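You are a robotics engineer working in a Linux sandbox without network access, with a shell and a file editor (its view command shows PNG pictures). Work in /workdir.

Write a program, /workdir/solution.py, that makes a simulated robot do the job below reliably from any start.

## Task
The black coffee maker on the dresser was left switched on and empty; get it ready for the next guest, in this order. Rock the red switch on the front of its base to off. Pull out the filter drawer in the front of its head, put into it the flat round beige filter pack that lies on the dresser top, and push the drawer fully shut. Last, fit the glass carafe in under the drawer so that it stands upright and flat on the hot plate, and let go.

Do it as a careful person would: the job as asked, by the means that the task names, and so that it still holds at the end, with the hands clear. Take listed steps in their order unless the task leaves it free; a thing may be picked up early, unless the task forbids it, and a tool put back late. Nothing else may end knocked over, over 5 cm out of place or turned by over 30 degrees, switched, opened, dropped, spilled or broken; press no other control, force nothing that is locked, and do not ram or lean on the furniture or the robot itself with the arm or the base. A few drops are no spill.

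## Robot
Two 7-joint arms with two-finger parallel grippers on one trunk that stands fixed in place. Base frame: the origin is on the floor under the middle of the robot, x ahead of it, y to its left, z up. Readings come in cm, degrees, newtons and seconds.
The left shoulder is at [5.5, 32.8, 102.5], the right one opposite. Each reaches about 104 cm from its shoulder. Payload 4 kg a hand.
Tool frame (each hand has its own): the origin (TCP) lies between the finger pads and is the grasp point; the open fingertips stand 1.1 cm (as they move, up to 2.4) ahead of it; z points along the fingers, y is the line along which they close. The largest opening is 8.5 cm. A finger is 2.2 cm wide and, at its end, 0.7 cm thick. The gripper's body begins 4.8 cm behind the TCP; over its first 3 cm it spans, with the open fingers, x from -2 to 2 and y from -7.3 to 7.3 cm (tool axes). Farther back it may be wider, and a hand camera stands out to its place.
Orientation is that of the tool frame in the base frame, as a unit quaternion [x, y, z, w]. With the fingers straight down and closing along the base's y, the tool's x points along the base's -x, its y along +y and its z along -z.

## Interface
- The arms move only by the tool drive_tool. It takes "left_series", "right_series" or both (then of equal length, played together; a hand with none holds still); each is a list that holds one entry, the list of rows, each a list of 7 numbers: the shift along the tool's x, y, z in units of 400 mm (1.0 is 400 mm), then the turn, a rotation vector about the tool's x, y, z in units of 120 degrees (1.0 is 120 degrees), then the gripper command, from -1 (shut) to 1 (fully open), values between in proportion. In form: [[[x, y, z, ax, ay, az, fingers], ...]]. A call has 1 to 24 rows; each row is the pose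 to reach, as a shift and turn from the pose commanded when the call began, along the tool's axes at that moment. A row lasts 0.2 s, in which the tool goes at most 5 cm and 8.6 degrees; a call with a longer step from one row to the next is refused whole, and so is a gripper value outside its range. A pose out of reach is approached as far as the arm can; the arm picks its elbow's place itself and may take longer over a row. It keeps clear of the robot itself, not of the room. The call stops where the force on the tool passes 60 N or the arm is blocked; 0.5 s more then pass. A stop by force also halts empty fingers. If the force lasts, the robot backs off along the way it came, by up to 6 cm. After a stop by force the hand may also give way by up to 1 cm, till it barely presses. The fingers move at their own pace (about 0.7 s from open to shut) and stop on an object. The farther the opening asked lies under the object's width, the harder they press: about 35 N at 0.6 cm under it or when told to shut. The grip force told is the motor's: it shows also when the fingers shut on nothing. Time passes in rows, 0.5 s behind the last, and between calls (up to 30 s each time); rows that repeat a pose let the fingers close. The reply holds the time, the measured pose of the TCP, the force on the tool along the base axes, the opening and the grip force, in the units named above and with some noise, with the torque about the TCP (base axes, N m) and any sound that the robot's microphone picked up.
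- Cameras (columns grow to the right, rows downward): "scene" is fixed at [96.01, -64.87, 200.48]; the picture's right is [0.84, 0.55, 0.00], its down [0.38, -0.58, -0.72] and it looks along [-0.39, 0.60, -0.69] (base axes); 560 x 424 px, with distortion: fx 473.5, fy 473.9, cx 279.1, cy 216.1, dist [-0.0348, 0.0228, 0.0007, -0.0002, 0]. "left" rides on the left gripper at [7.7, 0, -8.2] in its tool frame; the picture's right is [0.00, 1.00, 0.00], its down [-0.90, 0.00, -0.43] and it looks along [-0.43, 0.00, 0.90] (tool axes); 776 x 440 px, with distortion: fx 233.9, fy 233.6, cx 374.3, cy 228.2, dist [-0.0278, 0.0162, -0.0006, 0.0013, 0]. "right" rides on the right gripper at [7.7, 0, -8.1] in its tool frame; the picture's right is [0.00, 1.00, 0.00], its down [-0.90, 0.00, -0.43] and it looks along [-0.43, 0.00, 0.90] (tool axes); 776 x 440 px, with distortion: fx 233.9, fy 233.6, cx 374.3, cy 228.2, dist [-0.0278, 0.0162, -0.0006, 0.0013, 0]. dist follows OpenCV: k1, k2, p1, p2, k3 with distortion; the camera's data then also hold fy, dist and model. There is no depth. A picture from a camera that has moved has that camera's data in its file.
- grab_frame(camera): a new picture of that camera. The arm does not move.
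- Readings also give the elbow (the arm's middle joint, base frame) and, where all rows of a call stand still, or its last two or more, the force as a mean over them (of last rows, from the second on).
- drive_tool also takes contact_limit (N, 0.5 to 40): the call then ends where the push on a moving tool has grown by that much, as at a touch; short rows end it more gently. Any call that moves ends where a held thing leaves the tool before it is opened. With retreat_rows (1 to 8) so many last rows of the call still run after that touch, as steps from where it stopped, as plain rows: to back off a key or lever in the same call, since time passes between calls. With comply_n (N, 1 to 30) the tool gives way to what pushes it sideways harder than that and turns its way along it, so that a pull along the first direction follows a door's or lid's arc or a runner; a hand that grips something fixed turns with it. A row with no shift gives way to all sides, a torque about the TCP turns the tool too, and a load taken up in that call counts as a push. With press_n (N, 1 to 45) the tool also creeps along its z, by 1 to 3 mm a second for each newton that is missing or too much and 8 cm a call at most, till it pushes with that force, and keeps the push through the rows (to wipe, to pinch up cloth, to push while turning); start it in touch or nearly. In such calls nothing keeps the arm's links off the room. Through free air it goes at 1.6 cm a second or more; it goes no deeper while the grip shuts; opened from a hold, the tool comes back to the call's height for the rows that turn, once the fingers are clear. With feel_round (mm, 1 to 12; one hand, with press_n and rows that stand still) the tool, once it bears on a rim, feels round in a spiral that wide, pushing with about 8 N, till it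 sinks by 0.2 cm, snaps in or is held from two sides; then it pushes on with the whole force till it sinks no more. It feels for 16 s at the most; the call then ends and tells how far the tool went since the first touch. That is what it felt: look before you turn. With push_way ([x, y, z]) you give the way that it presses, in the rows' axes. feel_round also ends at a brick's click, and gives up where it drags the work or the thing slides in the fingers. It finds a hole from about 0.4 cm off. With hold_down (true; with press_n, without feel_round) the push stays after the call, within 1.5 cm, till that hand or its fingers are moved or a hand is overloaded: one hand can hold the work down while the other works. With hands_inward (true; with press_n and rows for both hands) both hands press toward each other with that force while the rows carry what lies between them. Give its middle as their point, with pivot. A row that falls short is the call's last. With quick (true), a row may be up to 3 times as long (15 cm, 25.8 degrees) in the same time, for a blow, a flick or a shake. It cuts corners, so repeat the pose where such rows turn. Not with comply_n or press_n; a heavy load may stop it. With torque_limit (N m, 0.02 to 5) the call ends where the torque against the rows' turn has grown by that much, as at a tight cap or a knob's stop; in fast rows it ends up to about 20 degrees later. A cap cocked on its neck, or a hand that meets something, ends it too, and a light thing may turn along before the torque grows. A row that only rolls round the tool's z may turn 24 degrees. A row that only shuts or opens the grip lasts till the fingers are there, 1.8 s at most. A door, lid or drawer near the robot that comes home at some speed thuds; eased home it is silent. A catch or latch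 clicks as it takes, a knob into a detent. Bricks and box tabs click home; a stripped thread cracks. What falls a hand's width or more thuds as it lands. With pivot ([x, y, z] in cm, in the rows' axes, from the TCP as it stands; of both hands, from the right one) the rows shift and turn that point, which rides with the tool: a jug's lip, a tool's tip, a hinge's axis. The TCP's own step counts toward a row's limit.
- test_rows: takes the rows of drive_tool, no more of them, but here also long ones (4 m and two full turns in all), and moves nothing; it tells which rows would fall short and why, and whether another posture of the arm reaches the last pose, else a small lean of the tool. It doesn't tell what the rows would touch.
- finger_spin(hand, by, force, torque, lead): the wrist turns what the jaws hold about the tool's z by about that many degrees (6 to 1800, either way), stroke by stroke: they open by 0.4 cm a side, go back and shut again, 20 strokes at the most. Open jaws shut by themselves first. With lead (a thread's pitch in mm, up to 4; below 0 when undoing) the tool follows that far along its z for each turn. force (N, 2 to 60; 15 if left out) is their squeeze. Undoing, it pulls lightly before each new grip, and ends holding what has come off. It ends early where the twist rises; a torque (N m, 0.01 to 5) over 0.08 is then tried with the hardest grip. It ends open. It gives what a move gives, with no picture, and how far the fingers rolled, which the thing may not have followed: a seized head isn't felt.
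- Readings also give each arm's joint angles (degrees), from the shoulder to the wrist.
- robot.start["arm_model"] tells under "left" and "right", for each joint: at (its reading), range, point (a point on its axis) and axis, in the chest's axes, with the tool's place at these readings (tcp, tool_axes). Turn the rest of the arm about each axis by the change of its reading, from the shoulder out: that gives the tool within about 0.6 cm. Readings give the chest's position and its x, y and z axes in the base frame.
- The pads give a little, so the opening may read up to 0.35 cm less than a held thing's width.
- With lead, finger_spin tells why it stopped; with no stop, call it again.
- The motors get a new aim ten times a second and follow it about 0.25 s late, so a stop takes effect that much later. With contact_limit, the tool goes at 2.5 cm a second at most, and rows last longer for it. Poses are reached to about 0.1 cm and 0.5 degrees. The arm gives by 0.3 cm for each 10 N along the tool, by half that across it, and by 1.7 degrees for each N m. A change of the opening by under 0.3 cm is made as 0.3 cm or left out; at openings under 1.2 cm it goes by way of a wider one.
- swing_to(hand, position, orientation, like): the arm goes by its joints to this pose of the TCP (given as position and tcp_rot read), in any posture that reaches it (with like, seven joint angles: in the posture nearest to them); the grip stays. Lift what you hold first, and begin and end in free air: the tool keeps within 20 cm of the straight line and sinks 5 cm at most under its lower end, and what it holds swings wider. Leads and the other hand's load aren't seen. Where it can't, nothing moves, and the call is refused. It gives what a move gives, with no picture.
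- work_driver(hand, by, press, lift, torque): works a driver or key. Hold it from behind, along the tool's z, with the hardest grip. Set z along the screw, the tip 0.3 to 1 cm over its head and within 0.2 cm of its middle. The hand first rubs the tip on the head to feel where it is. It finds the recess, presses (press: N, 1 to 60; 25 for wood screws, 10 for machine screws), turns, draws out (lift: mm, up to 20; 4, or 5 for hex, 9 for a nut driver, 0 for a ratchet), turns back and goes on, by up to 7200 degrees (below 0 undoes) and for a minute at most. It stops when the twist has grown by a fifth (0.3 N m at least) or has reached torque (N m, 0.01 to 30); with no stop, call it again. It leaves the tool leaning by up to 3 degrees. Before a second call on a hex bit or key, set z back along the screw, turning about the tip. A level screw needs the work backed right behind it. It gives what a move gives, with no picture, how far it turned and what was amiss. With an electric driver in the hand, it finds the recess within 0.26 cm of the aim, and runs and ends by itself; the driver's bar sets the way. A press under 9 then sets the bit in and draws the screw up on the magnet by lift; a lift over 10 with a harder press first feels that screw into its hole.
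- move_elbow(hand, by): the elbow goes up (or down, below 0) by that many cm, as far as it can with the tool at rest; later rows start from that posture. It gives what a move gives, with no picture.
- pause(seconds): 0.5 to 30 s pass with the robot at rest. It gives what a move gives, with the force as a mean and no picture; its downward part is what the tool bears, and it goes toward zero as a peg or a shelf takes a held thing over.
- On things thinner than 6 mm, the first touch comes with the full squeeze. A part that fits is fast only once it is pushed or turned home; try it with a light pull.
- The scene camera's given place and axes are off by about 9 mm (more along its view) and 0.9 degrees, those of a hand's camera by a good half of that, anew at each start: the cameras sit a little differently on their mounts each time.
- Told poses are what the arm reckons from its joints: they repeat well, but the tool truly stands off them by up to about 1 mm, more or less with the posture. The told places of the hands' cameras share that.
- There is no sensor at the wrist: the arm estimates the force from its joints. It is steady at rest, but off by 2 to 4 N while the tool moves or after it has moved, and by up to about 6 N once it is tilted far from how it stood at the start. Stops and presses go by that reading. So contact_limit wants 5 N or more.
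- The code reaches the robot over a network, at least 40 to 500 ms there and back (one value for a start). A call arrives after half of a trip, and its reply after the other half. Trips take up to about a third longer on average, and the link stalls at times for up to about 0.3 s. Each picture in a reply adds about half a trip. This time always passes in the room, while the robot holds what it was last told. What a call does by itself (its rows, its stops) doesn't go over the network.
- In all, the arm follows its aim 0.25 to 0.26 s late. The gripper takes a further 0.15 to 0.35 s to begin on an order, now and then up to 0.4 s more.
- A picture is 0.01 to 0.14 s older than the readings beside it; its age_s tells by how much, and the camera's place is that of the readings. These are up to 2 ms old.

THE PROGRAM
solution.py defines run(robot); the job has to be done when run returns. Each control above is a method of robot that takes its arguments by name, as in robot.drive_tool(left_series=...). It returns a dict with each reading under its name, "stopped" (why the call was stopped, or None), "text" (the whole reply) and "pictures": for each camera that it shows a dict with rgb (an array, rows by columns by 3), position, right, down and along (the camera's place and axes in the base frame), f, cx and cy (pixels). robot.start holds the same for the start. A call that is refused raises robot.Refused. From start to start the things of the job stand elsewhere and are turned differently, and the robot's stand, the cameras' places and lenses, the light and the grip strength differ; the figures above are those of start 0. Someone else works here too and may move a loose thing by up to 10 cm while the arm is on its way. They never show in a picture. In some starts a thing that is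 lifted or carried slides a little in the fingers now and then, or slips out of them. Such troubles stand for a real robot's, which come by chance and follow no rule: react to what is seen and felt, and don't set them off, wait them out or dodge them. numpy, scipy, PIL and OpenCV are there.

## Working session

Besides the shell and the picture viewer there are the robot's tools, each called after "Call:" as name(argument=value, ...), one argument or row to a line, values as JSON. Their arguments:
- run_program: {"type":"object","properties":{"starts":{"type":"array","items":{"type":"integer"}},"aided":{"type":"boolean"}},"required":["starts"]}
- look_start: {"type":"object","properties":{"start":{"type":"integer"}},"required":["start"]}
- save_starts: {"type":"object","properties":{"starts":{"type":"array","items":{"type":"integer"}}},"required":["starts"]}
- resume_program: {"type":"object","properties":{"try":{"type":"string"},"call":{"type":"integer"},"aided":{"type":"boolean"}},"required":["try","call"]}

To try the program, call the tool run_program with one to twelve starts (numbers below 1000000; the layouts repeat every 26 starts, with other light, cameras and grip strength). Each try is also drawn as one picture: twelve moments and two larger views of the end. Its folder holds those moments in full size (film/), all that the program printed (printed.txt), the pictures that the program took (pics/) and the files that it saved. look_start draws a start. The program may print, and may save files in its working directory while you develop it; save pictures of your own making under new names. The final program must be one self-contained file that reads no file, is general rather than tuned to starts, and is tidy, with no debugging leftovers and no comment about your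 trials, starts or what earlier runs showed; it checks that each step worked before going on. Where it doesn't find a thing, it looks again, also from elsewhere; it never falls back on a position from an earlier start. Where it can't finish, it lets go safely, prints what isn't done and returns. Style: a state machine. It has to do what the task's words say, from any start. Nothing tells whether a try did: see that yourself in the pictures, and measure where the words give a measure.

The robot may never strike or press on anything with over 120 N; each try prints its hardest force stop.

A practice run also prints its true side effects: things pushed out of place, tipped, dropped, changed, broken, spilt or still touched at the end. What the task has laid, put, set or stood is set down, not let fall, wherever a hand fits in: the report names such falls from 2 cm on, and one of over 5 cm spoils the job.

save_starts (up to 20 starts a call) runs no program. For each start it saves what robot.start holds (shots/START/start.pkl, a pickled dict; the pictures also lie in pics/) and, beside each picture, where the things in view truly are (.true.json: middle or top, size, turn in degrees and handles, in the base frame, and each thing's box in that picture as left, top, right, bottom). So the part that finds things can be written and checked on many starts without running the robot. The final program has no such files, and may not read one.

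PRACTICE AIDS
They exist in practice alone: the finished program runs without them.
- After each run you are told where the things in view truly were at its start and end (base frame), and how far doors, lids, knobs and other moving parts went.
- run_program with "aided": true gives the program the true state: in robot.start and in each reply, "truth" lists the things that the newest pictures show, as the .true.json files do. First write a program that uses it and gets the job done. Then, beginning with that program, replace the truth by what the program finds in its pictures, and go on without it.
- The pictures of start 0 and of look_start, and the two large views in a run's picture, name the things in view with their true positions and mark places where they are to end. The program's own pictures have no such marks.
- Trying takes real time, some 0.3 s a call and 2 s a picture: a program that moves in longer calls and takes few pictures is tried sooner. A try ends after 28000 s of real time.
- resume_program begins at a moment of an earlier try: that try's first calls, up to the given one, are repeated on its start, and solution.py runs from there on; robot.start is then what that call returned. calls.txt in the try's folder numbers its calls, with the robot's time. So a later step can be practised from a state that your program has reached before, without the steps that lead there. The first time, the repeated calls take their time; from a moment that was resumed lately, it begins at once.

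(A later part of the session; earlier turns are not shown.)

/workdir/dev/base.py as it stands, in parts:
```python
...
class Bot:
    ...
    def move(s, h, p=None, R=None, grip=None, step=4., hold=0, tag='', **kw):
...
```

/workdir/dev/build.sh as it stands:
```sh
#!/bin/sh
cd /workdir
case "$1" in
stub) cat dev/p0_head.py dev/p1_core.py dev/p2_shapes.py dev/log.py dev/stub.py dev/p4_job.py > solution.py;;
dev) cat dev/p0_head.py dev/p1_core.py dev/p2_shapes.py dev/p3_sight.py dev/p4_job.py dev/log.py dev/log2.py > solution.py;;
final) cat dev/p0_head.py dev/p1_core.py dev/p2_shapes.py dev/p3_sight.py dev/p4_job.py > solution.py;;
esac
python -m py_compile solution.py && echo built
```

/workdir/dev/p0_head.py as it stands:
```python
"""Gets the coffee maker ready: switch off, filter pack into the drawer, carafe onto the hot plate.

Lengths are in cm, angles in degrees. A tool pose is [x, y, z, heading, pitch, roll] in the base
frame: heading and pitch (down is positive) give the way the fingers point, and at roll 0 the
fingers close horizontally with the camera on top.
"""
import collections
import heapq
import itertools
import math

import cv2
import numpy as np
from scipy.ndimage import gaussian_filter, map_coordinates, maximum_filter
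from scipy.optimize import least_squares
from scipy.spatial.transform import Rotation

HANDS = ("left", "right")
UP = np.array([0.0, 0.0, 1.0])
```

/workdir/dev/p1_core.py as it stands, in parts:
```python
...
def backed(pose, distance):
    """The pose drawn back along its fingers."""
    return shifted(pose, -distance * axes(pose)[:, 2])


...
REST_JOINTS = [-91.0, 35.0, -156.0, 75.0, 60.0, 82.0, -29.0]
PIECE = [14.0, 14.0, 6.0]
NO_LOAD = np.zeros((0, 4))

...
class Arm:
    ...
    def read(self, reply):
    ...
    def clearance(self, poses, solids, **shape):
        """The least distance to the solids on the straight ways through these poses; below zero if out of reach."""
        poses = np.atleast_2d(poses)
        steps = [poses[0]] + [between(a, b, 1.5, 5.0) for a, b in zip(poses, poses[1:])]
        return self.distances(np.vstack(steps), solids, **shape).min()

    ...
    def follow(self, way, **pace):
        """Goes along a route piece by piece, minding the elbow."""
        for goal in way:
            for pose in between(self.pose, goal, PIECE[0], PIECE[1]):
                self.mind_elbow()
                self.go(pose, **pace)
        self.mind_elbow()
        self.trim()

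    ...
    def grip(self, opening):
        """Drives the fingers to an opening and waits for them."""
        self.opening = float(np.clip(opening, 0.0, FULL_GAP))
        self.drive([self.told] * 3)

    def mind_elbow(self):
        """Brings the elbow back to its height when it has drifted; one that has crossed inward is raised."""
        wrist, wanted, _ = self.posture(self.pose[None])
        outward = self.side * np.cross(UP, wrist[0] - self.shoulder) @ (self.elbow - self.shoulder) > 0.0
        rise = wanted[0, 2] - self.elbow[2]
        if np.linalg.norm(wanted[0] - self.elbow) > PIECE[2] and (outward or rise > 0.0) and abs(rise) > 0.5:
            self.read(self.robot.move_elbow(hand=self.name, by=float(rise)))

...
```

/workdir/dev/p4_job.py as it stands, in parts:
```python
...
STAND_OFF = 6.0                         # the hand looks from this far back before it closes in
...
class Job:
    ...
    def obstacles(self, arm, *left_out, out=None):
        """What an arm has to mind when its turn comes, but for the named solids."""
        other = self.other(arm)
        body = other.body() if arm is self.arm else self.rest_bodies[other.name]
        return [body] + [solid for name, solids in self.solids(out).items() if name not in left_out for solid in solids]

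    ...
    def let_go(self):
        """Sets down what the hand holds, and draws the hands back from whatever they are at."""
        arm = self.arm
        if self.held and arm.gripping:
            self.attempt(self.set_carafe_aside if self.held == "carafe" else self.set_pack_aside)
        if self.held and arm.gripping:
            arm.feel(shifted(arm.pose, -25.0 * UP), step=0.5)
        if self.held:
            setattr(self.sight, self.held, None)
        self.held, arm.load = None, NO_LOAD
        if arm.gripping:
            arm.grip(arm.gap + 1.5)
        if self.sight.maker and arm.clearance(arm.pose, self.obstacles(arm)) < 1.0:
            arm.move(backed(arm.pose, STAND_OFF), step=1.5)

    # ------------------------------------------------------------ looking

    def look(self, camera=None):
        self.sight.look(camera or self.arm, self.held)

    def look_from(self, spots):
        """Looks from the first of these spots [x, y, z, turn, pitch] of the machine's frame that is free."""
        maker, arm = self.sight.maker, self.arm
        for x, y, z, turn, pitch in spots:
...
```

```bash
cd /workdir; cat dev/stub.py dev/log.py dev/fake.py dev/cam.py dev/sheet.py dev/zoom.py dev/post.py; ls runs/019_start3 runs/019_start3/* | head -60; ls shots; du -sh runs shots
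```

```text
class Sight:
    def __init__(self, robot):
        self.robot = robot; self.maker = self.pack = self.carafe = None; self.out = 0.; self.lamp_on = None; self.seen = set(); self.cal = set()
        KNOWN.update({t['name']: t for t in robot.start['truth']})
    def calibrated(self, arm): return arm.name in self.cal
    def take_hold(self, arm): pass
    def begin_calibration(self, arm): pass
    def end_calibration(self, arm): self.cal.add(arm.name)
    def look(self, arm, held=None):
        name = arm if isinstance(arm, str) else arm.name
        if name != 'scene': ARMS[name] = arm
        who = [f.function for f in inspect.stack(0)[2:6] if f.function not in ('look', 'look_from')][0]
        rep = snap(self.robot, name, who, held=held)
        names = {t['name'] for t in rep['truth']}
        KNOWN.update({t['name']: t for t in rep['truth']})
        M, P, C = truth(None, None, who)
        self.seen = {k for k, n in (('pack', 'regular coffee filter pack'), ('carafe', 'coffee carafe'), ('maker', 'coffee maker hot plate')) if n in names}
        if 'maker' in self.seen or self.maker: self.maker = M
        if 'pack' in self.seen: self.pack = P
        if 'carafe' in self.seen: self.carafe = C
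        self.out = KNOWN['coffee maker filter drawer']['now']; self.lamp_on = KNOWN['coffee maker switch']['now'] > 0
        self.lean = KNOWN['coffee carafe']['tilt']


import pickle, inspect, warnings
warnings.filterwarnings('ignore', 'Gimbal')
_LOG = open('log.txt', 'w', buffering=1)
def log(*a): print(*a, file=_LOG)
_read = Arm.read
def _logread(self, reply):
    _read(self, reply)
    who = [f.function for f in inspect.stack(0)[1:7] if f.function not in ('drive', 'move', 'go', '_logread', 'follow')][:2]
    extra = ' | '.join(l[:130] for l in reply['text'].split('\n') if not l.startswith(('left_', 'right_', 't:', 'chest')) and 'allow a turn' not in l and 'stops so far' not in l)
    log('%s %5.1f %-22s %s F%s g%.2f q%s %s' % (self.name[0], reply['t'], '<'.join(who), np.round(pose_of(self.position, self.rotation), 2).tolist(), self.force.tolist(), self.gap, self.joints.round().astype(int).tolist(), 'e%s %s' % (self.elbow.round().astype(int).tolist(), extra)))
Arm.read = _logread
_n = [0]
ARMS = {}
def snap(robot, cam, tag='', **extra):
    rep = robot.grab_frame(camera=cam); pic = rep['pictures'][cam]
    if cam in ARMS: extra.update(position=ARMS[cam].position, quat=ARMS[cam].rotation.as_quat(), gap=ARMS[cam].gap, opening=ARMS[cam].opening)
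    pickle.dump({'pic': pic, 'rep': {k: v for k, v in rep.items() if k != 'pictures'}, 'cam': cam, **extra}, open(f'snap_{_n[0]:02d}_{tag}.pkl', 'wb')); _n[0] += 1
    return rep
KNOWN = {}
def truth(robot, cam='scene', tag='', say=False):
    if robot:
        rep = snap(robot, cam, tag) if cam else robot.start
        KNOWN.update({t['name']: t for t in rep.get('truth', [])})
    d = KNOWN; h = d['coffee maker hot plate']; c = d['coffee carafe']; p = d['regular coffee filter pack']
    maker = Place(np.array(h['top']) - [0, 0, 2.5], h['yaw'] + 90)
    car = Place(np.array(c['centre']) - [0, 0, 4.9] + 2.08 * level(c['yaw']), c['yaw'])
    pack = Place(np.array(p['centre']) - [0, 0, .7])
    line = ('TRUTH', tag, 'maker', maker.origin, maker.yaw, d.get('coffee maker', {}).get('tilt'), 'sw', d['coffee maker switch']['now'], 'dr', d['coffee maker filter drawer']['now'], 'pack', maker.local(pack.origin).round(2), p['tilt'], 'car', maker.local(car.origin).round(2), car.yaw, c['tilt'])
    log(*line)
    if say: print(*line)
    return maker, pack, car
"""Kinematic stand-in for the robot: checks the planning on all layouts without the simulator."""
import sys,pickle,time,os,numpy as np
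os.chdir('/tmp')
src=''.join(open('/workdir/dev/'+f).read() for f in('p0_head.py','p1_core.py','p2_shapes.py','p4_job.py'))
exec(src)
sys.path.insert(0,'/workdir/dev')
from kin import Kin
import warnings; warnings.filterwarnings('ignore')
if os.environ.get('PIECE'): PIECE[:]=eval(os.environ['PIECE'])
class Fake:
    class Refused(Exception): pass
    def __init__(s,n,jit=None):
        s.start=pickle.load(open(f'/workdir/shots/{n}/start.pkl','rb'))
        import json,glob
        d={t['name']:t for t in json.load(open(glob.glob(f'/workdir/shots/{n}/**/*scene.true.json',recursive=True)[0]))['things']} if 0 else {t['name']:t for t in load_truth(n)}
        h=d['coffee maker hot plate'];c=d['coffee carafe'];p=d['regular coffee filter pack']
        s.M=Place(np.array(h['top'])-[0,0,2.5],h['yaw']+90);s.C=Place(np.array(c['centre'])-[0,0,4.9]+2.08*level(c['yaw']),c['yaw']);s.P=Place(np.array(p['centre'])-[0,0,.7])
        if jit is not None:
            rng=np.random.default_rng(jit*100+n)
            for _ in range(1000):
                P=Place(s.P.origin+level(rng.uniform(0,360))*rng.uniform(0,10)*(jit%2));C=Place(s.C.origin+level(rng.uniform(0,360))*rng.uniform(3,10)*(1-jit%2),s.C.yaw+(rng.uniform(0,360) if jit>=10 else 0))
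                ob=base_solids(s.M)+room_solids(s.M);pl,cl=s.M.local(P.origin),s.M.local(C.origin)
                if min(o.distance(P.origin+UP) for o in ob+glass_solids(C))>4.5 and min(o.distance(C.origin+UP) for o in ob)>6 and min(o.distance(C.at([-8.6,0,2])) for o in ob)>1.5 and pl[0]>-24 and cl[0]>-23.5 and cl[1]>-37: s.P,s.C=P,C;break
        s.r=dict(s.start);s.out=0;s.on=True;s.job=None;s.held=None;s.ev=[];s.rows=0;s.minc=9
        s.K={h:Kin(s.start['arm_model'][h]) for h in HANDS};s.q={h:np.radians(s.start[h+'_joint angles']) for h in HANDS};s.Q=[];s.calls=0;s.elb=0;s.heldcalls={'P':0,'C':0,'D':0}
    def note(s,h):
        e=s.K[h].fk(s.q[h])[2][3];s.Q.append(np.r_[np.degrees(s.q[h]),e[2],abs(e[1])]);return e
    def reply(s,h,p,R,gap=None,text=''):
        s.r[h+'_position']=p;s.r[h+'_tcp_rot']=R.as_quat();s.r['text']=text;s.r['stopped']=None;s.calls+=1
        if s.held:s.heldcalls[s.held[0]]+=1
        if gap is not None:s.r[h+'_finger_gap']=gap
        s.r[h+'_elbow']=s.note(h);s.r[h+'_joint angles']=np.degrees(s.q[h])
        return dict(s.r)
    def move_elbow(s,hand,by):
        k=s.K[hand];q=s.q[hand];p,R,P,A=k.fk(q);goal=P[3][2]+by;s.elb+=1
        for _ in range(150):
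            pp,RR,P,A=k.fk(q);n=np.linalg.svd(np.vstack([np.cross(A,pp-P).T/100,A.T]))[2][-1]
            dz=np.cross(A[:3],P[3]-P[:3])[:,2]@n[:3]
            q2,ok=k.ik(p,R,q+.04*n*np.sign(dz*by),margin=0,it=5);z=k.fk(q2)[2][3][2]
            if not ok or (z-P[3][2])*by<=0:break
            q=q2
            if (z-goal)*by>0:break
        s.q[hand]=q;return s.reply(hand,np.array(s.r[hand+'_position']),Rotation.from_quat(s.r[hand+'_tcp_rot']))
    def swing_to(s,hand,position,orientation,like):
        R=Rotation.from_quat(orientation);s.q[hand],ok=s.K[hand].ik(np.array(position),R.as_matrix(),np.radians(like));assert ok
        s.ev.append('sw') if len(s.ev) else s.Q.clear();return s.reply(hand,np.array(position),R)
    def step(s,h,p,R):
        k=s.K[h];q=s.q[h];R=R.as_matrix()
        for it in range(12):
            pp,RR,P,A=k.fk(q);e=np.r_[(p-pp)/100,Rotation.from_matrix(R@RR.T).as_rotvec()]
            if np.abs(e).max()<1.5e-3:break
            J=np.vstack([np.cross(A,pp-P).T/100,A.T]);free=np.ones(7)
            for _ in range(2):
                Jf=J*free;dq=Jf.T@np.linalg.solve(Jf@Jf.T+1e-5*np.eye(6),e);blk=(q+dq<k.lo)|(q+dq>k.hi)
                if not blk.any():break
                free[blk]=0
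            q=np.clip(q+dq*min(1,.15/np.abs(dq).max()),k.lo,k.hi)
        s.q[h]=q;s.note(h);return np.abs(e).max()<8e-3
    def drive_tool(s,**k):
        h='left' if 'left_series' in k else 'right';rows=np.array(k[h+'_series'][0]);s.rows+=len(rows)
        st=np.diff(np.vstack([np.zeros(7),rows]),axis=0);assert np.linalg.norm(st[:,:3],axis=1).max()*40<5 and np.linalg.norm(st[:,3:6],axis=1).max()*120<8.6
        p0=np.array(s.r[h+'_position']);R0=Rotation.from_quat(s.r[h+'_tcp_rot']);r=rows[-1]
        text=''
        for r in rows:
            if not s.step(h,p0+R0.apply(r[:3]*40),R0*Rotation.from_rotvec(r[3:6]*120,degrees=True)): text='out of reach';s.ev.append('OOR%s'%np.degrees(s.q[h]).round().astype(int));break
        p=p0+R0.apply(r[:3]*40);R=R0*Rotation.from_rotvec(r[3:6]*120,degrees=True);gap=(r[6]+1)/2*8.5

        tip=p+R.apply([0,0,1.5]);l=s.M.local(tip)
        if s.held and s.held[2]==h:
            n,w=s.held[:2]
            if gap>w:
                if n=='P' and s.M.local(s.P.origin)[2]>10:s.P=Place(np.r_[s.P.origin[:2],s.M.origin[2]+14.7])
                s.held=None
            else:
                gap=w
                if n=='P':s.P=Place(p+R.apply(s.held[3]))
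                elif n=='C':s.C=Place(p+R.apply(s.held[3]),pose_of(p,R)[3]+s.held[4])
                else:s.out=float(np.clip(-5.9-l[0],0,10))
        elif gap<s.r[h+'_finger_gap']-.2:
            if gap<7 and np.linalg.norm(tip-s.P.origin)<2:s.held=('P',7.1,h,R.inv().apply(s.P.origin-p));gap=7.1;s.ev.append('P'+h[0]+'%d/%d'%tuple(pose_of(p,R)[3:5].round()))
            elif gap<1 and min(np.linalg.norm(tip-s.C.at(HANDLE_GRIP)),np.linalg.norm(tip-s.C.at([-7.25,0,9])))<1:s.held=('C',1.15,h,R.inv().apply(s.C.origin-p),s.C.yaw-pose_of(p,R)[3]);gap=1.15;s.ev.append('C'+h[0]+'%d/%d s%d'%(*pose_of(p,R)[3:5].round(),round(wrap(-s.held[4]))))
            elif gap<5 and np.linalg.norm(l-[-5.9-s.out,0,17.2])<1.5:s.held=('D',5,h);gap=5;s.ev.append('D'+h[0])
        if not s.held and gap<.1:
            if np.linalg.norm(l-[-7.5,-4,2.9])<1.3 and s.on:s.on=False;s.ev.append('S'+h[0]+'%d'%pose_of(p,R)[3].round())
            if 0:s.out=min(s.out,max(0,-7.8-l[0]-.9))
        if s.held and s.held[0]=='P' and abs(l[2]-17.5)<1.5 and abs(l[0]+10)<2 and s.ev[-1][0]!='E':s.ev.append('E%d/%d'%tuple(pose_of(p,R)[3:5].round()))
        return s.reply(h,p,R,gap,text)
def load_truth(n):
    import json,glob
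    j=json.load(open(glob.glob(f'/workdir/shots/{n}/**/*scene*.true.json',recursive=True)[0]))
    return j if isinstance(j,list) else j['things']
class Sight:
    def __init__(s,r): s.r=r;s.maker=s.pack=s.carafe=None;s.out=0;s.seen=set();s.cal=set();s.looks=0
    def calibrated(s,a):return a.name in s.cal
    lean=0
    def take_hold(s,a):pass
    def begin_calibration(s,a):s.n=s.looks
    def end_calibration(s,a):s.cal.add(a.name);s.r.ev.append('cal%s%d'%(a.name[0],s.looks-s.n))
    def look(s,a,held=None):
        r=s.r;s.maker,s.pack,s.carafe,s.out,s.lamp_on=r.M,r.P,r.C,r.out,r.on;s.seen={'pack','carafe','maker'};s.looks+=1;s.grip_shift=np.zeros(3)
if __name__=='__main__':
    jit=int(sys.argv[1]) if len(sys.argv)>1 and sys.argv[1]!='-' else None
    for n in (map(int,sys.argv[2:]) if len(sys.argv)>2 else range(26)):
        r=Fake(n,jit);pl=r.M.local(r.P.origin)[:2].round();cl=r.M.local(r.C.origin)[:2].round();cy=round(wrap(r.C.yaw-r.M.yaw));r.job=Job(r);t=time.time()
        import io,contextlib
        o=io.StringIO()
        with contextlib.redirect_stdout(o): r.job.run()
        Q=np.array(r.Q).round().astype(int)
        if os.environ.get('Q'): print(n,'q1',Q[:,0].min(),Q[:,0].max(),'q2',Q[:,1].min(),'q3',Q[:,2].min(),Q[:,2].max(),'q5',abs(Q[:,4]).max(),'q6',Q[:,5].min(),Q[:,5].max(),'q7',abs(Q[:,6]).max(),'ez',Q[:,7].min(),'ey',Q[:,8].min(),'calls',r.calls,r.elb,r.heldcalls['P'],r.heldcalls['C'],o.getvalue().replace('The coffee maker is ready.\n','').replace('\n',' / ')[:80],[e for e in r.ev if 'OOR' in e][:1],flush=True);continue
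        print(n,pl,cl,cy,' '.join(r.ev),'y%d'%wrap(r.C.yaw-r.M.yaw),'| %d looks %.0fs %.0fs'%(r.job.sight.looks,r.rows*.2,time.time()-t),o.getvalue().replace('The coffee maker is ready.\n','').replace('\n',' / ')[:260],flush=True)
import numpy as np, cv2, pickle, glob, itertools
from scipy.spatial.transform import Rotation as Rot
from scipy.optimize import least_squares
class Cam:
    def __init__(s,pic,fix=None):
        s.rgb=pic['rgb']; s.p0=np.array(pic['position'],float)
        s.R0=Rot.from_matrix(np.column_stack([pic['right'],pic['down'],pic['along']])).as_matrix()
        s.K=np.array([[pic['f'],0,pic['cx']],[0,pic.get('fy',pic['f']),pic['cy']],[0,0,1.]]); s.d=np.array(pic.get('dist',np.zeros(5)),float)
        s.set(np.zeros(6) if fix is None else fix)
    def set(s,f):
        s.p=s.p0+s.R0@f[:3]; s.R=s.R0@Rot.from_rotvec(f[3:]).as_matrix()
    def proj(s,P):
        Q=(np.atleast_2d(P)-s.p)@s.R; x,y=Q[:,0]/Q[:,2],Q[:,1]/Q[:,2]; r=x*x+y*y; k1,k2,p1,p2,k3=s.d
        g=1+r*(k1+r*(k2+r*k3))
        return np.column_stack([(x*g+2*p1*x*y+p2*(r+2*x*x))*s.K[0,0]+s.K[0,2],(y*g+p1*(r+2*y*y)+2*p2*x*y)*s.K[1,1]+s.K[1,2]])
    def norm(s,uv):
        n=cv2.undistortPointsIter(np.array(uv,float).reshape(-1,1,2),s.K,s.d,None,None,(3,30,1e-9)).reshape(-1,2)
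        n=np.column_stack([n,np.ones(len(n))]); return n/np.linalg.norm(n,axis=1)[:,None]
    def ray(s,uv): return s.norm(uv)@s.R.T
    def onz(s,uv,z):
        d=s.ray(uv); return s.p+d*((z-s.p[2])/d[:,2])[:,None]
    def onplane(s,uv,ax,v):
        d=s.ray(uv); return s.p+d*((v-s.p[ax])/d[:,ax])[:,None]
def tri(obs):
    A=np.zeros((3,3));b=np.zeros(3)
    for c,uv in obs:
        d=c.ray(uv)[0];M=np.eye(3)-np.outer(d,d);A+=M;b+=M@c.p
    P=np.linalg.solve(A,b)
    return P,[round(float(np.linalg.norm(c.proj(P)[0]-uv)),1) for c,uv in obs]
def load(run): return [Cam(pickle.load(open(f,'rb'))['pic']) for f in sorted(glob.glob(f'{run}/snap_*.pkl'))]
def calib(cams,verbose=True):
    sift=cv2.SIFT_create(contrastThreshold=0.015)
    F=[]
    for c in cams:
        g=cv2.cvtColor(c.rgb,cv2.COLOR_RGB2GRAY); g=(255*(g/255.)**.6).astype(np.uint8)
        k,d=sift.detectAndCompute(g,None); F.append((np.array([x.pt for x in k]),d))
    M=[]
    for i,j in itertools.combinations(range(len(cams)),2):
        m=cv2.BFMatcher().knnMatch(F[i][1],F[j][1],k=2)
        m=[a for a,b in m if a.distance<.75*b.distance]
        if not m: continue
        a=F[i][0][[x.queryIdx for x in m]];b=F[j][0][[x.trainIdx for x in m]]
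        keep=np.linalg.norm(a-b,axis=1)>4
        if keep.sum(): M.append((i,j,cams[i].norm(a[keep]),cams[j].norm(b[keep])))
    def res(f,M):
        for c in cams:c.set(f)
        out=[]
        for i,j,a,b in M:
            t=cams[j].p-cams[i].p;a=a@cams[i].R.T;b=b@cams[j].R.T
            na=np.cross(t,a);nb=np.cross(t,b)
            out.append(234*np.sum(na*b,1)/np.sqrt(np.sum(na*na,1)+np.sum(nb*nb,1)))
        return out
    f=np.zeros(6)
    for th in (8,3,1.2):
        M2=[(i,j,a[np.abs(r)<th],b[np.abs(r)<th]) for (i,j,a,b),r in zip(M,res(f,M))]
        r=least_squares(lambda f:np.r_[np.concatenate(res(f,M2)),f[:3]/.5*.4,f[3:]/.01*.4],f,loss='cauchy',f_scale=th/3,x_scale=[1,1,1,.02,.02,.02]);f=r.x
        if verbose:print(len(r.fun),np.median(np.abs(r.fun)).round(2),f[:3].round(2),np.degrees(f[3:]).round(2),(np.sqrt(np.diag(np.linalg.inv(r.jac.T@r.jac)))*.4*[1,1,1,57,57,57]).round(2))
    for c in cams:c.set(f)
    return f
import sys,glob,pickle
from PIL import Image,ImageDraw
def sheet(files,out,cols=2,crop=None,scale=1):
    ims=[]
    for f in files:
        im=Image.fromarray(pickle.load(open(f,'rb'))['pic']['rgb']) if f.endswith('pkl') else Image.open(f).convert('RGB')
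        if crop: im=im.crop(crop)
        if scale!=1: im=im.resize((int(im.width*scale),int(im.height*scale)),Image.LANCZOS)
        ImageDraw.Draw(im).text((4,4),f[-34:],fill=(0,255,0)); ims.append(im)
    w=max(i.width for i in ims);h=max(i.height for i in ims)
    W=Image.new('RGB',(w*cols,h*((len(ims)+cols-1)//cols)))
    for j,im in enumerate(ims): W.paste(im,(w*(j%cols),h*(j//cols)))
    W.save(out)
if __name__=='__main__':
    import argparse
    a=argparse.ArgumentParser();a.add_argument('f',nargs='+');a.add_argument('-o',default='pics/v.png');a.add_argument('-c',type=int,default=2);a.add_argument('-s',type=float,default=1);a.add_argument('--crop',default=None)
    a=a.parse_args();sheet(a.f,a.o,a.c,a.crop and tuple(map(int,a.crop.split(','))),a.s)
import sys,pickle,numpy as np,cv2
def zoom(rgb,box,s,gam=.6,step=10):
    x0,y0,x1,y1=box
    im=(255*(rgb[y0:y1,x0:x1]/255.)**gam).astype(np.uint8)
    im=cv2.resize(im,None,fx=s,fy=s,interpolation=cv2.INTER_CUBIC)
    for x in range(-(-x0//step)*step,x1,step):
        u=int((x-x0+.5)*s); cv2.line(im,(u,0),(u,6),(0,255,0))
        if x%(2*step)==0: cv2.putText(im,str(x),(u-12,18),0,.38,(0,255,0))
    for y in range(-(-y0//step)*step,y1,step):
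        v=int((y-y0+.5)*s); cv2.line(im,(0,v),(6,v),(0,255,0))
        if y%(2*step)==0: cv2.putText(im,str(y),(8,v+4),0,.38,(0,255,0))
    return im
def tile(ims,cols,out='pics/v.png'):
    h=max(i.shape[0] for i in ims);w=max(i.shape[1] for i in ims)
    W=np.zeros((h*(-(-len(ims)//cols)),w*cols,3),np.uint8)
    for j,i in enumerate(ims): W[h*(j//cols):h*(j//cols)+i.shape[0],w*(j%cols):w*(j%cols)+i.shape[1]]=i
    cv2.imwrite(out,W[...,::-1])
import sys,re,numpy as np,pickle
exec(open('/workdir/dev/p0_head.py').read()+open('/workdir/dev/p1_core.py').read())
def rows(run):
    for l in open(run+'/log.txt'):
        m=re.match(r'([lr]) +([\d.]+) (\S+) +(\[.*?\]) F(\[.*?\]) g([\d.]+) q(\[.*?\]) e(\[.*?\]) ?(.*)',l)
        if m: yield m[1],float(m[2]),m[3],np.array(eval(m[4])),float(m[6]),np.array(eval(m[7])),np.array(eval(m[8])),m[9]
def swivel(h,p,e):
    sh=np.array([5.5,32.8*(1 if h=='l' else -1),102.5]);w=p[:3]-30.95*axes(p)[:,2];u=(w-sh)/np.linalg.norm(w-sh)
    a=np.cross(UP,u);a/=np.linalg.norm(a);t=np.cross(u,a)
    return np.degrees(np.arctan2((e-sh)@a,(e-sh)@t)),np.linalg.norm(w-sh)
if __name__=='__main__':
    last=None
    for h,t,who,p,g,q,e,x in rows(sys.argv[1]):
        if (len(sys.argv)>2 and h!=sys.argv[2]) or (last is not None and np.abs(q-last).max()<6): continue
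        last=q;print(h,who[:20].ljust(20),p[:5].round().astype(int),q,e,'sw %.0f span %.0f'%swivel(h,p,e),x[:30])
runs/019_start3/calls.txt
runs/019_start3/film.png
runs/019_start3/log.txt
runs/019_start3/printed.txt
runs/019_start3/snap_00_find_maker.pkl
runs/019_start3/snap_01_find_maker.pkl
runs/019_start3/snap_02_calibrate.pkl
runs/019_start3/snap_03_calibrate.pkl
runs/019_start3/snap_04_calibrate.pkl
runs/019_start3/snap_05_switch_off.pkl
runs/019_start3/snap_06_switch_off.pkl
runs/019_start3/snap_07_switch_off.pkl
runs/019_start3/snap_08_slide_drawer.pkl
runs/019_start3/snap_09_slide_drawer.pkl
runs/019_start3/snap_10_slide_drawer.pkl
runs/019_start3/snap_11_slide_drawer.pkl
runs/019_start3/snap_12_open_drawer.pkl
runs/019_start3/snap_13_close_in.pkl
runs/019_start3/snap_14_close_in.pkl
runs/019_start3/snap_15_close_in.pkl
runs/019_start3/snap_16_lower_pack.pkl
runs/019_start3/snap_17_lower_pack.pkl
runs/019_start3/snap_18_slide_drawer.pkl
runs/019_start3/snap_19_slide_drawer.pkl
runs/019_start3/snap_20_slide_drawer.pkl
runs/019_start3/snap_21_slide_drawer.pkl
runs/019_start3/snap_22_shut_drawer.pkl
runs/019_start3/snap_23_calibrate.pkl
runs/019_start3/snap_24_calibrate.pkl
runs/019_start3/snap_25_calibrate.pkl
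runs/019_start3/snap_26_close_in.pkl
runs/019_start3/snap_27_close_in.pkl
runs/019_start3/snap_28_search.pkl
runs/019_start3/snap_29_close_in.pkl
runs/019_start3/snap_30_close_in.pkl
runs/019_start3/snap_31_close_in.pkl
runs/019_start3/snap_32_close_in.pkl
runs/019_start3/snap_33_close_in.pkl
runs/019_start3/solution.py

runs/019_start3:
calls.txt
film.png
log.txt
printed.txt
snap_00_find_maker.pkl
snap_01_find_maker.pkl
snap_02_calibrate.pkl
snap_03_calibrate.pkl
snap_04_calibrate.pkl
snap_05_switch_off.pkl
snap_06_switch_off.pkl
snap_07_switch_off.pkl
snap_08_slide_drawer.pkl
snap_09_slide_drawer.pkl
snap_10_slide_drawer.pkl
snap_11_slide_drawer.pkl
snap_12_open_drawer.pkl
snap_13_close_in.pkl
snap_14_close_in.pkl
0
1
10
11
12
13
14
15
16
17
18
19
2
20
21
22
23
24
25
3
4
5
6
7
8
9
750M	runs
105M	shots
```

```bash
cd /workdir; python - <<'E'
s=open('dev/p4_job.py').read()
old=s[s.index("        if self.held:\n            setattr(self.sight, self.held, None)"):s.index("    # ------------------------------------------------------------ looking")]
new='''        close = self.held or arm.gripping or arm.clearance(arm.pose, self.obstacles(arm)) < 1.0
        if self.held:
            setattr(self.sight, self.held, None)
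        self.held, arm.load = None, NO_LOAD
        if arm.gripping:
            arm.grip(arm.gap + 2.0)
        if close:
            arm.move(backed(arm.pose, STAND_OFF), step=1.5)

'''
s=s.replace(old,new)
open('dev/p4_job.py','w').write(s)
E
(Q=1 PIECE="[10,10,4]" timeout 550 python dev/fake.py - 3 6 7 10 24 22 0 1 2 4 5 8 9 > /tmp/a.txt &  Q=1 PIECE="[14,14,6]" timeout 550 python dev/fake.py - 3 6 7 10 24 22 0 1 2 4 5 8 9 > /tmp/b.txt; wait); cat /tmp/a.txt /tmp/b.txt
```

```text
3 q1 -90 52 q2 13 q3 -153 -58 q5 156 q6 -24 112 q7 119 ez 133 ey 17 calls 149 19 13 25  []
6 q1 -92 52 q2 17 q3 -158 -50 q5 114 q6 10 104 q7 97 ez 127 ey 14 calls 171 26 12 26  []
7 q1 -89 50 q2 10 q3 -156 -51 q5 113 q6 10 109 q7 106 ez 131 ey 14 calls 144 26 15 23  []
10 q1 -89 52 q2 11 q3 -156 -58 q5 118 q6 -108 112 q7 151 ez 126 ey 17 calls 159 26 12 21  []
24 q1 -89 29 q2 14 q3 -155 -32 q5 124 q6 -105 97 q7 175 ez 124 ey 20 calls 133 20 12 20  []
22 q1 -159 -43 q2 11 q3 -159 -98 q5 109 q6 49 110 q7 101 ez 120 ey 41 calls 128 24 12 17  []
0 q1 -96 52 q2 14 q3 -156 -50 q5 111 q6 10 102 q7 103 ez 128 ey 14 calls 144 20 12 17  []
1 q1 -89 42 q2 16 q3 -154 -44 q5 108 q6 42 101 q7 92 ez 131 ey 14 calls 118 11 12 14  []
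2 q1 -89 50 q2 15 q3 -155 -58 q5 113 q6 34 108 q7 100 ez 134 ey 14 calls 129 19 15 15  []
4 q1 -94 49 q2 15 q3 -157 -56 q5 113 q6 9 115 q7 108 ez 128 ey 12 calls 165 34 13 24  []
5 q1 -89 38 q2 17 q3 -156 -57 q5 115 q6 10 105 q7 103 ez 127 ey 19 calls 145 26 12 27  []
8 q1 -89 41 q2 15 q3 -156 -63 q5 110 q6 35 106 q7 102 ez 134 ey 20 calls 125 16 11 15  []
9 q1 -98 56 q2 7 q3 -157 -49 q5 112 q6 9 114 q7 100 ez 128 ey 6 calls 182 40 14 23  []
3 q1 -93 52 q2 13 q3 -153 -59 q5 138 q6 -28 111 q7 110 ez 133 ey 17 calls 124 11 11 20  []
6 q1 -102 53 q2 13 q3 -157 -47 q5 107 q6 7 103 q7 97 ez 125 ey 13 calls 141 19 11 21  []
7 q1 -89 89 q2 -36 q3 -152 23 q5 112 q6 9 110 q7 106 ez 129 ey 14 calls 114 11 11 19  []
10 q1 -93 52 q2 13 q3 -160 -59 q5 118 q6 -109 111 q7 151 ez 125 ey 17 calls 129 14 10 19  []
24 q1 -89 31 q2 -20 q3 -152 1 q5 173 q6 -98 98 q7 173 ez 122 ey 19 calls 101 6 9 15 rest: the left hand did not get there: out of reach /  ['OOR[  10  -20    1   84 -173  -50  173]']
22 q1 -163 -41 q2 10 q3 -160 -101 q5 108 q6 42 109 q7 101 ez 120 ey 39 calls 106 14 12 13  []
0 q1 -91 53 q2 13 q3 -157 -50 q5 110 q6 8 103 q7 103 ez 126 ey 13 calls 122 14 10 16  []
1 q1 -89 43 q2 10 q3 -154 -38 q5 111 q6 43 100 q7 93 ez 132 ey 13 calls 99 6 9 13  []
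2 q1 -89 51 q2 13 q3 -156 -49 q5 112 q6 33 106 q7 100 ez 132 ey 14 calls 106 10 11 13  []
4 q1 -107 49 q2 6 q3 -158 -55 q5 110 q6 10 115 q7 108 ez 126 ey 12 calls 135 22 11 19  []
5 q1 -89 38 q2 11 q3 -156 -54 q5 115 q6 9 103 q7 103 ez 123 ey 19 calls 118 17 10 23  []
8 q1 -89 43 q2 13 q3 -157 -56 q5 111 q6 23 104 q7 102 ez 133 ey 20 calls 103 7 10 13  []
9 q1 -106 56 q2 3 q3 -159 -47 q5 113 q6 9 113 q7 100 ez 126 ey 6 calls 148 29 12 19  []
```

```bash
cd /workdir; python - <<'E'
s=open('dev/p1_core.py').read()
s=s.replace("PIECE = [14.0, 14.0, 6.0]\n","PIECE_LENGTH, PIECE_TURN, ELBOW_DRIFT = 10.0, 10.0, 4.0\n").replace("PIECE[0], PIECE[1]","PIECE_LENGTH, PIECE_TURN").replace("PIECE[2]","ELBOW_DRIFT")
open('dev/p1_core.py','w').write(s)
s=open('dev/fake.py').read()
s=s.replace("if os.environ.get('PIECE'): PIECE[:]=eval(os.environ['PIECE'])\n","")
open('dev/fake.py','w').write(s)
E
dev/build.sh stub
```

```text
built
```

Call:
run_program(
  starts=[3,6,7,10,24,9],
  aided=true,
)

```text
start 3: the program ran to its end; ended at 247 s after 187 calls; force stops 0; side effects: none; picture: runs/020_start3/film.png
truly, at the start (base frame, cm): coffee maker switch middle [66.2, -2.5, 116.3], turned to 12.0 degrees (shut -12.0, open 12.0); coffee maker filter drawer middle [72.1, 1.5, 131.1], slid to 0.0 (shut 0.0, open 10.0); regular coffee filter pack middle [54.2, 11.3, 115.7], turned -132.0 degrees; coffee carafe middle [77.4, -14.8, 119.9], turned -83.0 degrees; coffee maker hot plate top [72.8, 1.5, 117.5], turned -90.0 degrees; top dresser drawer middle [62.3, 46.3, 90.7], slid to 0.0 (shut 0.0, open 35.2); television power key middle [71.4, 19.6, 126.0], slid to -0.0 (shut 0.0, open 0.2); television channel down key middle [71.4, 19.6, 132.0],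 slid to -0.0 (shut 0.0, open 0.2); television volume up key middle [71.4, 19.6, 135.0], slid to -0.0 (shut 0.0, open 0.2); television volume down key middle [71.4, 19.6, 138.0], slid to -0.0 (shut 0.0, open 0.2)
truly, at the end (base frame, cm): coffee maker switch middle [66.1, -2.5, 116.2], turned to -12.0 degrees (shut -12.0, open 12.0); coffee maker filter drawer middle [72.1, 1.5, 131.1], slid to 0.0 (shut 0.0, open 10.0); coffee carafe middle [70.5, 2.6, 122.4], turned -30.0 degrees; coffee maker hot plate top [72.7, 1.5, 117.5], turned -90.0 degrees; television volume down key middle [71.4, 19.6, 138.0], slid to -0.0 (shut 0.0, open 0.2); television volume up key middle [71.4, 19.6, 135.0], slid to -0.0 (shut 0.0, open 0.2); television channel down key middle [71.4, 19.6, 132.0], slid to -0.0 (shut 0.0, open 0.2); television channel up key middle [71.4, 19.6, 129.0], slid to -0.0 (shut 0.0, open 0.2); television power key middle [71.4, 19.6, 126.0], slid to -0.0 (shut 0.0, open 0.2); television middle [72.0, 60.2, 142.2], turned -90.0 degrees
truly, parts that move: coffee maker switch turns from -12 (shut) to 12 (open) degrees: 12 at the start, -12 to 12 on the way, -12 at the end; coffee maker filter drawer slides from 0 (shut) to 100 (open) mm: 0 at the start, 0 to 100 on the way, 0 at the end; top dresser drawer slides from 0 (shut) to 352 (open) mm: 0 at the start, 0 to 0 on the way, 0 at the end; television power key slides from 0 (shut) to 2 (open) mm: -0 at the start, -0 to -0 on the way, -0 at the end; television channel down key slides from 0 (shut) to 2 (open) mm: -0 at the start, -0 to -0 on the way, -0 at the end; television volume up key slides from 0 (shut) to 2 (open) mm: -0 at the start, -0 to -0 on the way, -0 at the end; television volume down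 key slides from 0 (shut) to 2 (open) mm: -0 at the start, -0 to -0 on the way, -0 at the end; television channel up key slides from 0 (shut) to 2 (open) mm: -0 at the start, -0 to -0 on the way, -0 at the end
The coffee maker is ready.

start 6: the program ran to its end; ended at 338 s after 207 calls; force stops 0; side effects: none; picture: runs/020_start6/film.png
truly, at the start (base frame, cm): coffee maker switch middle [76.2, -2.5, 116.3], turned to 12.0 degrees (shut -12.0, open 12.0); coffee maker filter drawer middle [82.1, 1.5, 131.1], slid to 0.0 (shut 0.0, open 10.0); regular coffee filter pack middle [67.1, 6.8, 115.7], turned 72.0 degrees; coffee carafe middle [63.8, -10.5, 119.9], turned 109.0 degrees; coffee maker hot plate top [82.8, 1.5, 117.5], turned -90.0 degrees; top dresser drawer middle [72.3, 46.3, 90.7], slid to 0.0 (shut 0.0, open 35.2)
truly, at the end (base frame, cm): coffee maker switch middle [76.1, -2.5, 116.2], turned to -12.0 degrees (shut -12.0, open 12.0); coffee maker filter drawer middle [82.0, 1.5, 131.1], slid to 0.0 (shut 0.0, open 10.0); coffee carafe middle [80.4, 1.4, 122.4], turned -2.0 degrees; coffee maker hot plate top [82.7, 1.5, 117.5], turned -90.0 degrees; television volume down key middle [81.4, 19.6, 138.0], slid to -0.0 (shut 0.0, open 0.2); television volume up key middle [81.4, 19.6, 135.0], slid to -0.0 (shut 0.0, open 0.2); television channel down key middle [81.4, 19.6, 132.0], slid to -0.0 (shut 0.0, open 0.2); television channel up key middle [81.4, 19.6, 129.0], slid to -0.0 (shut 0.0, open 0.2); television power key middle [81.4, 19.6, 126.0], slid to -0.0 (shut 0.0, open 0.2)
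truly, parts that move: coffee maker switch turns from -12 (shut) to 12 (open) degrees: 12 at the start, -12 to 12 on the way, -12 at the end; coffee maker filter drawer slides from 0 (shut) to 100 (open) mm: 0 at the start, 0 to 100 on the way, 0 at the end; top dresser drawer slides from 0 (shut) to 352 (open) mm: 0 at the start, 0 to 0 on the way, 0 at the end; television volume down key slides from 0 (shut) to 2 (open) mm: -0 at the start, -0 to -0 on the way, -0 at the end; television volume up key slides from 0 (shut) to 2 (open) mm: -0 at the start, -0 to -0 on the way, -0 at the end; television channel down key slides from 0 (shut) to 2 (open) mm: -0 at the start, -0 to -0 on the way, -0 at the end; television channel up key slides from 0 (shut) to 2 (open) mm: -0 at the start, -0 to -0 on the way, -0 at the end; television power key slides from 0 (shut) to 2 (open) mm: -0 at the start, -0 to -0 on the way, -0 at the end
The coffee maker is ready.

start 7: the program ran to its end; ended at 280 s after 179 calls; force stops 0; side effects: none; picture: runs/020_start7/film.png
truly, at the start (base frame, cm): coffee maker switch middle [71.2, 2.5, 116.3], turned to 12.0 degrees (shut -12.0, open 12.0); coffee maker filter drawer middle [77.1, 6.5, 131.1], slid to 0.0 (shut 0.0, open 10.0); regular coffee filter pack middle [59.4, 17.0, 115.7], turned 16.0 degrees; coffee carafe middle [63.2, -16.3, 119.9], turned -105.0 degrees; coffee maker hot plate top [77.8, 6.5, 117.5], turned -90.0 degrees; top dresser drawer middle [67.3, 51.3, 90.7], slid to 0.0 (shut 0.0, open 35.2); television power key middle [76.4, 24.6, 126.0], slid to -0.0 (shut 0.0, open 0.2); television channel up key middle [76.4, 24.6, 129.0], slid to -0.0 (shut 0.0, open 0.2); television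 channel down key middle [76.4, 24.6, 132.0], slid to -0.0 (shut 0.0, open 0.2)
truly, at the end (base frame, cm): coffee maker switch middle [70.9, 2.5, 116.2], turned to -12.0 degrees (shut -12.0, open 12.0); coffee maker filter drawer middle [76.9, 6.5, 131.1], slid to 0.0 (shut 0.0, open 10.0); coffee carafe middle [75.2, 6.5, 122.4], turned -3.0 degrees; coffee maker hot plate top [77.6, 6.5, 117.5], turned -90.0 degrees; television volume down key middle [76.4, 24.6, 138.0], slid to -0.0 (shut 0.0, open 0.2); television volume up key middle [76.4, 24.6, 135.0], slid to -0.0 (shut 0.0, open 0.2); television channel down key middle [76.4, 24.6, 132.0], slid to -0.0 (shut 0.0, open 0.2); television channel up key middle [76.4, 24.6, 129.0], slid to -0.0 (shut 0.0, open 0.2); television power key middle [76.4, 24.6, 126.0], slid to -0.0 (shut 0.0, open 0.2); television middle [77.0, 65.2, 142.2], turned -90.0 degrees
truly, parts that move: coffee maker switch turns from -12 (shut) to 12 (open) degrees: 12 at the start, -12 to 12 on the way, -12 at the end; coffee maker filter drawer slides from 0 (shut) to 100 (open) mm: 0 at the start, 0 to 100 on the way, 0 at the end; top dresser drawer slides from 0 (shut) to 352 (open) mm: 0 at the start, 0 to 0 on the way, 0 at the end; television power key slides from 0 (shut) to 2 (open) mm: -0 at the start, -0 to -0 on the way, -0 at the end; television channel up key slides from 0 (shut) to 2 (open) mm: -0 at the start, -0 to -0 on the way, -0 at the end; television channel down key slides from 0 (shut) to 2 (open) mm: -0 at the start, -0 to -0 on the way, -0 at the end; television volume down key slides from 0 (shut) to 2 (open) mm: -0 at the start, -0 to -0 on the way, -0 at the end; television volume up key slides from 0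 (shut) to 2 (open) mm: -0 at the start, -0 to -0 on the way, -0 at the end
The coffee maker is ready.

start 10: the program ran to its end; ended at 224 s after 189 calls; force stops 0; side effects: none; picture: runs/020_start10/film.png
truly, at the start (base frame, cm): coffee maker switch middle [66.2, -2.5, 116.3], turned to 12.0 degrees (shut -12.0, open 12.0); coffee maker filter drawer middle [72.1, 1.5, 131.1], slid to 0.0 (shut 0.0, open 10.0); regular coffee filter pack middle [59.2, 11.2, 115.7], turned -173.0 degrees; coffee carafe middle [70.6, -21.1, 119.9], turned 148.0 degrees; coffee maker hot plate top [72.8, 1.5, 117.5], turned -90.0 degrees; top dresser drawer middle [62.3, 46.3, 90.7], slid to 0.0 (shut 0.0, open 35.2); television power key middle [71.4, 19.6, 126.0], slid to -0.0 (shut 0.0, open 0.2); television channel up key middle [71.4, 19.6, 129.0], slid to -0.0 (shut 0.0, open 0.2); television channel down key middle [71.4, 19.6, 132.0], slid to -0.0 (shut 0.0, open 0.2); television volume up key middle [71.4, 19.6, 135.0], slid to -0.0 (shut 0.0, open 0.2); television volume down key middle [71.4, 19.6, 138.0], slid to -0.0 (shut 0.0, open 0.2)
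truly, at the end (base frame, cm): coffee maker switch middle [66.3, -2.9, 116.2], turned to -12.0 degrees (shut -12.0, open 12.0); coffee maker filter drawer middle [72.2, 1.2, 131.1], slid to 0.01 (shut 0.0, open 10.0); regular coffee filter pack middle [73.2, 1.4, 130.4], turned 156.0 degrees; coffee carafe middle [70.6, -21.1, 119.9], turned 148.0 degrees; coffee maker hot plate top [72.9, 1.2, 117.5], turned -89.0 degrees; television volume down key middle [71.4, 19.6, 138.0], slid to -0.0 (shut 0.0, open 0.2); television volume up key middle [71.4, 19.6, 135.0], slid to -0.0 (shut 0.0, open 0.2); television channel down key middle [71.4, 19.6, 132.0], slid to -0.0 (shut 0.0, open 0.2); television channel up key middle [71.4, 19.6, 129.0], slid to -0.0 (shut 0.0, open 0.2); television power key middle [71.4, 19.6, 126.0], slid to -0.0 (shut 0.0, open 0.2); television middle [72.0, 60.2, 142.2], turned -90.0 degrees
truly, parts that move: coffee maker switch turns from -12 (shut) to 12 (open) degrees: 12 at the start, -12 to 12 on the way, -12 at the end; coffee maker filter drawer slides from 0 (shut) to 100 (open) mm: 0 at the start, 0 to 99.2 on the way, 0.1 at the end; top dresser drawer slides from 0 (shut) to 352 (open) mm: 0 at the start, 0 to 0 on the way, 0 at the end; television power key slides from 0 (shut) to 2 (open) mm: -0 at the start, -0 to -0 on the way, -0 at the end; television channel up key slides from 0 (shut) to 2 (open) mm: -0 at the start, -0 to -0 on the way, -0 at the end; television channel down key slides from 0 (shut) to 2 (open) mm: -0 at the start, -0 to -0 on the way, -0 at the end; television volume up key slides from 0 (shut) to 2 (open) mm: -0 at the start, -0 to -0 on the way, -0 at the end; television volume down key slides from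 0 (shut) to 2 (open) mm: -0 at the start, -0 to -0 on the way, -0 at the end
shut_drawer: the left hand did not get there: held back
shut_drawer: the left hand did not get there: held back
shut_drawer: the left hand did not get there: held back
shut_drawer: the left hand did not get there: held back
shut_drawer: the left hand did not get there: held back
shut_drawer: the left hand did not get there: held back
shut_drawer: the left hand did not get there: held back
Not done: shut the drawer; stand the carafe on the hot plate

start 24: the program ran to its end; ended at 264 s after 181 calls; force stops 0; side effects: none; picture: runs/020_start24/film.png
truly, at the start (base frame, cm): coffee maker switch middle [76.2, 2.5, 116.3], turned to 12.0 degrees (shut -12.0, open 12.0); coffee maker filter drawer middle [82.1, 6.5, 131.1], slid to 0.0 (shut 0.0, open 10.0); regular coffee filter pack middle [68.3, 14.5, 115.7], turned 51.0 degrees; coffee carafe middle [83.0, -22.4, 119.9], turned -122.0 degrees; coffee maker hot plate top [82.8, 6.5, 117.5], turned -90.0 degrees
truly, at the end (base frame, cm): coffee maker switch middle [76.1, 2.5, 116.2], turned to -12.0 degrees (shut -12.0, open 12.0); coffee maker filter drawer middle [82.1, 6.5, 131.1], slid to 0.0 (shut 0.0, open 10.0); coffee carafe middle [81.0, 8.0, 122.4], turned -46.0 degrees; coffee maker hot plate top [82.7, 6.5, 117.5], turned -90.0 degrees; television volume down key middle [81.4, 24.6, 138.0], slid to -0.0 (shut 0.0, open 0.2); television volume up key middle [81.4, 24.6, 135.0], slid to -0.0 (shut 0.0, open 0.2); television channel down key middle [81.4, 24.6, 132.0], slid to -0.0 (shut 0.0, open 0.2); television channel up key middle [81.4, 24.6, 129.0], slid to -0.0 (shut 0.0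, open 0.2); television power key middle [81.4, 24.6, 126.0], slid to -0.0 (shut 0.0, open 0.2)
truly, parts that move: coffee maker switch turns from -12 (shut) to 12 (open) degrees: 12 at the start, -12 to 12 on the way, -12 at the end; coffee maker filter drawer slides from 0 (shut) to 100 (open) mm: 0 at the start, 0 to 100 on the way, 0 at the end; television volume down key slides from 0 (shut) to 2 (open) mm: -0 at the start, -0 to -0 on the way, -0 at the end; television volume up key slides from 0 (shut) to 2 (open) mm: -0 at the start, -0 to -0 on the way, -0 at the end; television channel down key slides from 0 (shut) to 2 (open) mm: -0 at the start, -0 to -0 on the way, -0 at the end; television channel up key slides from 0 (shut) to 2 (open) mm: -0 at the start, -0 to -0 on the way, -0 at the end; television power key slides from 0 (shut) to 2 (open) mm: -0 at the start, -0 to -0 on the way, -0 at the end; top dresser drawer slides from 0 (shut) to 352 (open) mm: 0 at the start, 0 to 0 on the way, 0 at the end
load_pack: the left hand did not get there: stopped in row 5 (left hand): the held thing left the tool; the commanded pose is now the measured one
The coffee maker is ready.

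start 9: the program ran to its end; ended at 338 s after 228 calls; force stops 0; side effects: none; picture: runs/020_start9/film.png
truly, at the start (base frame, cm): coffee maker switch middle [66.2, 7.5, 116.3], turned to 12.0 degrees (shut -12.0, open 12.0); coffee maker filter drawer middle [72.1, 11.5, 131.1], slid to 0.0 (shut 0.0, open 10.0); regular coffee filter pack middle [59.4, 15.0, 115.7], turned 111.0 degrees; coffee carafe middle [51.4, -1.3, 119.9], turned 97.0 degrees; coffee maker hot plate top [72.8, 11.5, 117.5], turned -90.0 degrees; television power key middle [71.4, 29.6, 126.0], slid to -0.0 (shut 0.0, open 0.2); television channel up key middle [71.4, 29.6, 129.0], slid to -0.0 (shut 0.0, open 0.2); television channel down key middle [71.4, 29.6, 132.0], slid to -0.0 (shut 0.0, open 0.2); top dresser drawer middle [62.3, 56.3, 90.7], slid to 0.0 (shut 0.0, open 35.2); television volume up key middle [71.4, 29.6, 135.0], slid to -0.0 (shut 0.0, open 0.2); television volume down key middle [71.4, 29.6, 138.0], slid to -0.0 (shut 0.0, open 0.2)
truly, at the end (base frame, cm): coffee maker switch middle [65.9, 7.4, 116.2], turned to -12.0 degrees (shut -12.0, open 12.0); coffee maker filter drawer middle [71.9, 11.4, 131.1], slid to 0.0 (shut 0.0, open 10.0); coffee carafe middle [70.4, 11.3, 122.4], turned 0.0 degrees; coffee maker hot plate top [72.6, 11.4, 117.5], turned -90.0 degrees; television volume down key middle [71.4, 29.6, 138.0], slid to -0.0 (shut 0.0, open 0.2); television volume up key middle [71.4, 29.6, 135.0], slid to -0.0 (shut 0.0, open 0.2); television channel down key middle [71.4, 29.6, 132.0], slid to -0.0 (shut 0.0, open 0.2); television channel up key middle [71.4, 29.6, 129.0], slid to -0.0 (shut 0.0, open 0.2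); television power key middle [71.4, 29.6, 126.0], slid to -0.0 (shut 0.0, open 0.2); television middle [72.0, 70.2, 142.2], turned -90.0 degrees
truly, parts that move: coffee maker switch turns from -12 (shut) to 12 (open) degrees: 12 at the start, -12 to 12 on the way, -12 at the end; coffee maker filter drawer slides from 0 (shut) to 100 (open) mm: 0 at the start, 0 to 100 on the way, 0 at the end; television power key slides from 0 (shut) to 2 (open) mm: -0 at the start, -0 to -0 on the way, -0 at the end; television channel up key slides from 0 (shut) to 2 (open) mm: -0 at the start, -0 to -0 on the way, -0 at the end; television channel down key slides from 0 (shut) to 2 (open) mm: -0 at the start, -0 to -0 on the way, -0 at the end; top dresser drawer slides from 0 (shut) to 352 (open) mm: 0 at the start, 0 to 0 on the way, 0 at the end; television volume up key slides from 0 (shut) to 2 (open) mm: -0 at the start, -0 to -0 on the way, -0 at the end; television volume down key slides from 0 (shut) to 2 (open) mm: -0 at the start, -0 to -0 on the way, -0 at the end
The coffee maker is ready.
```

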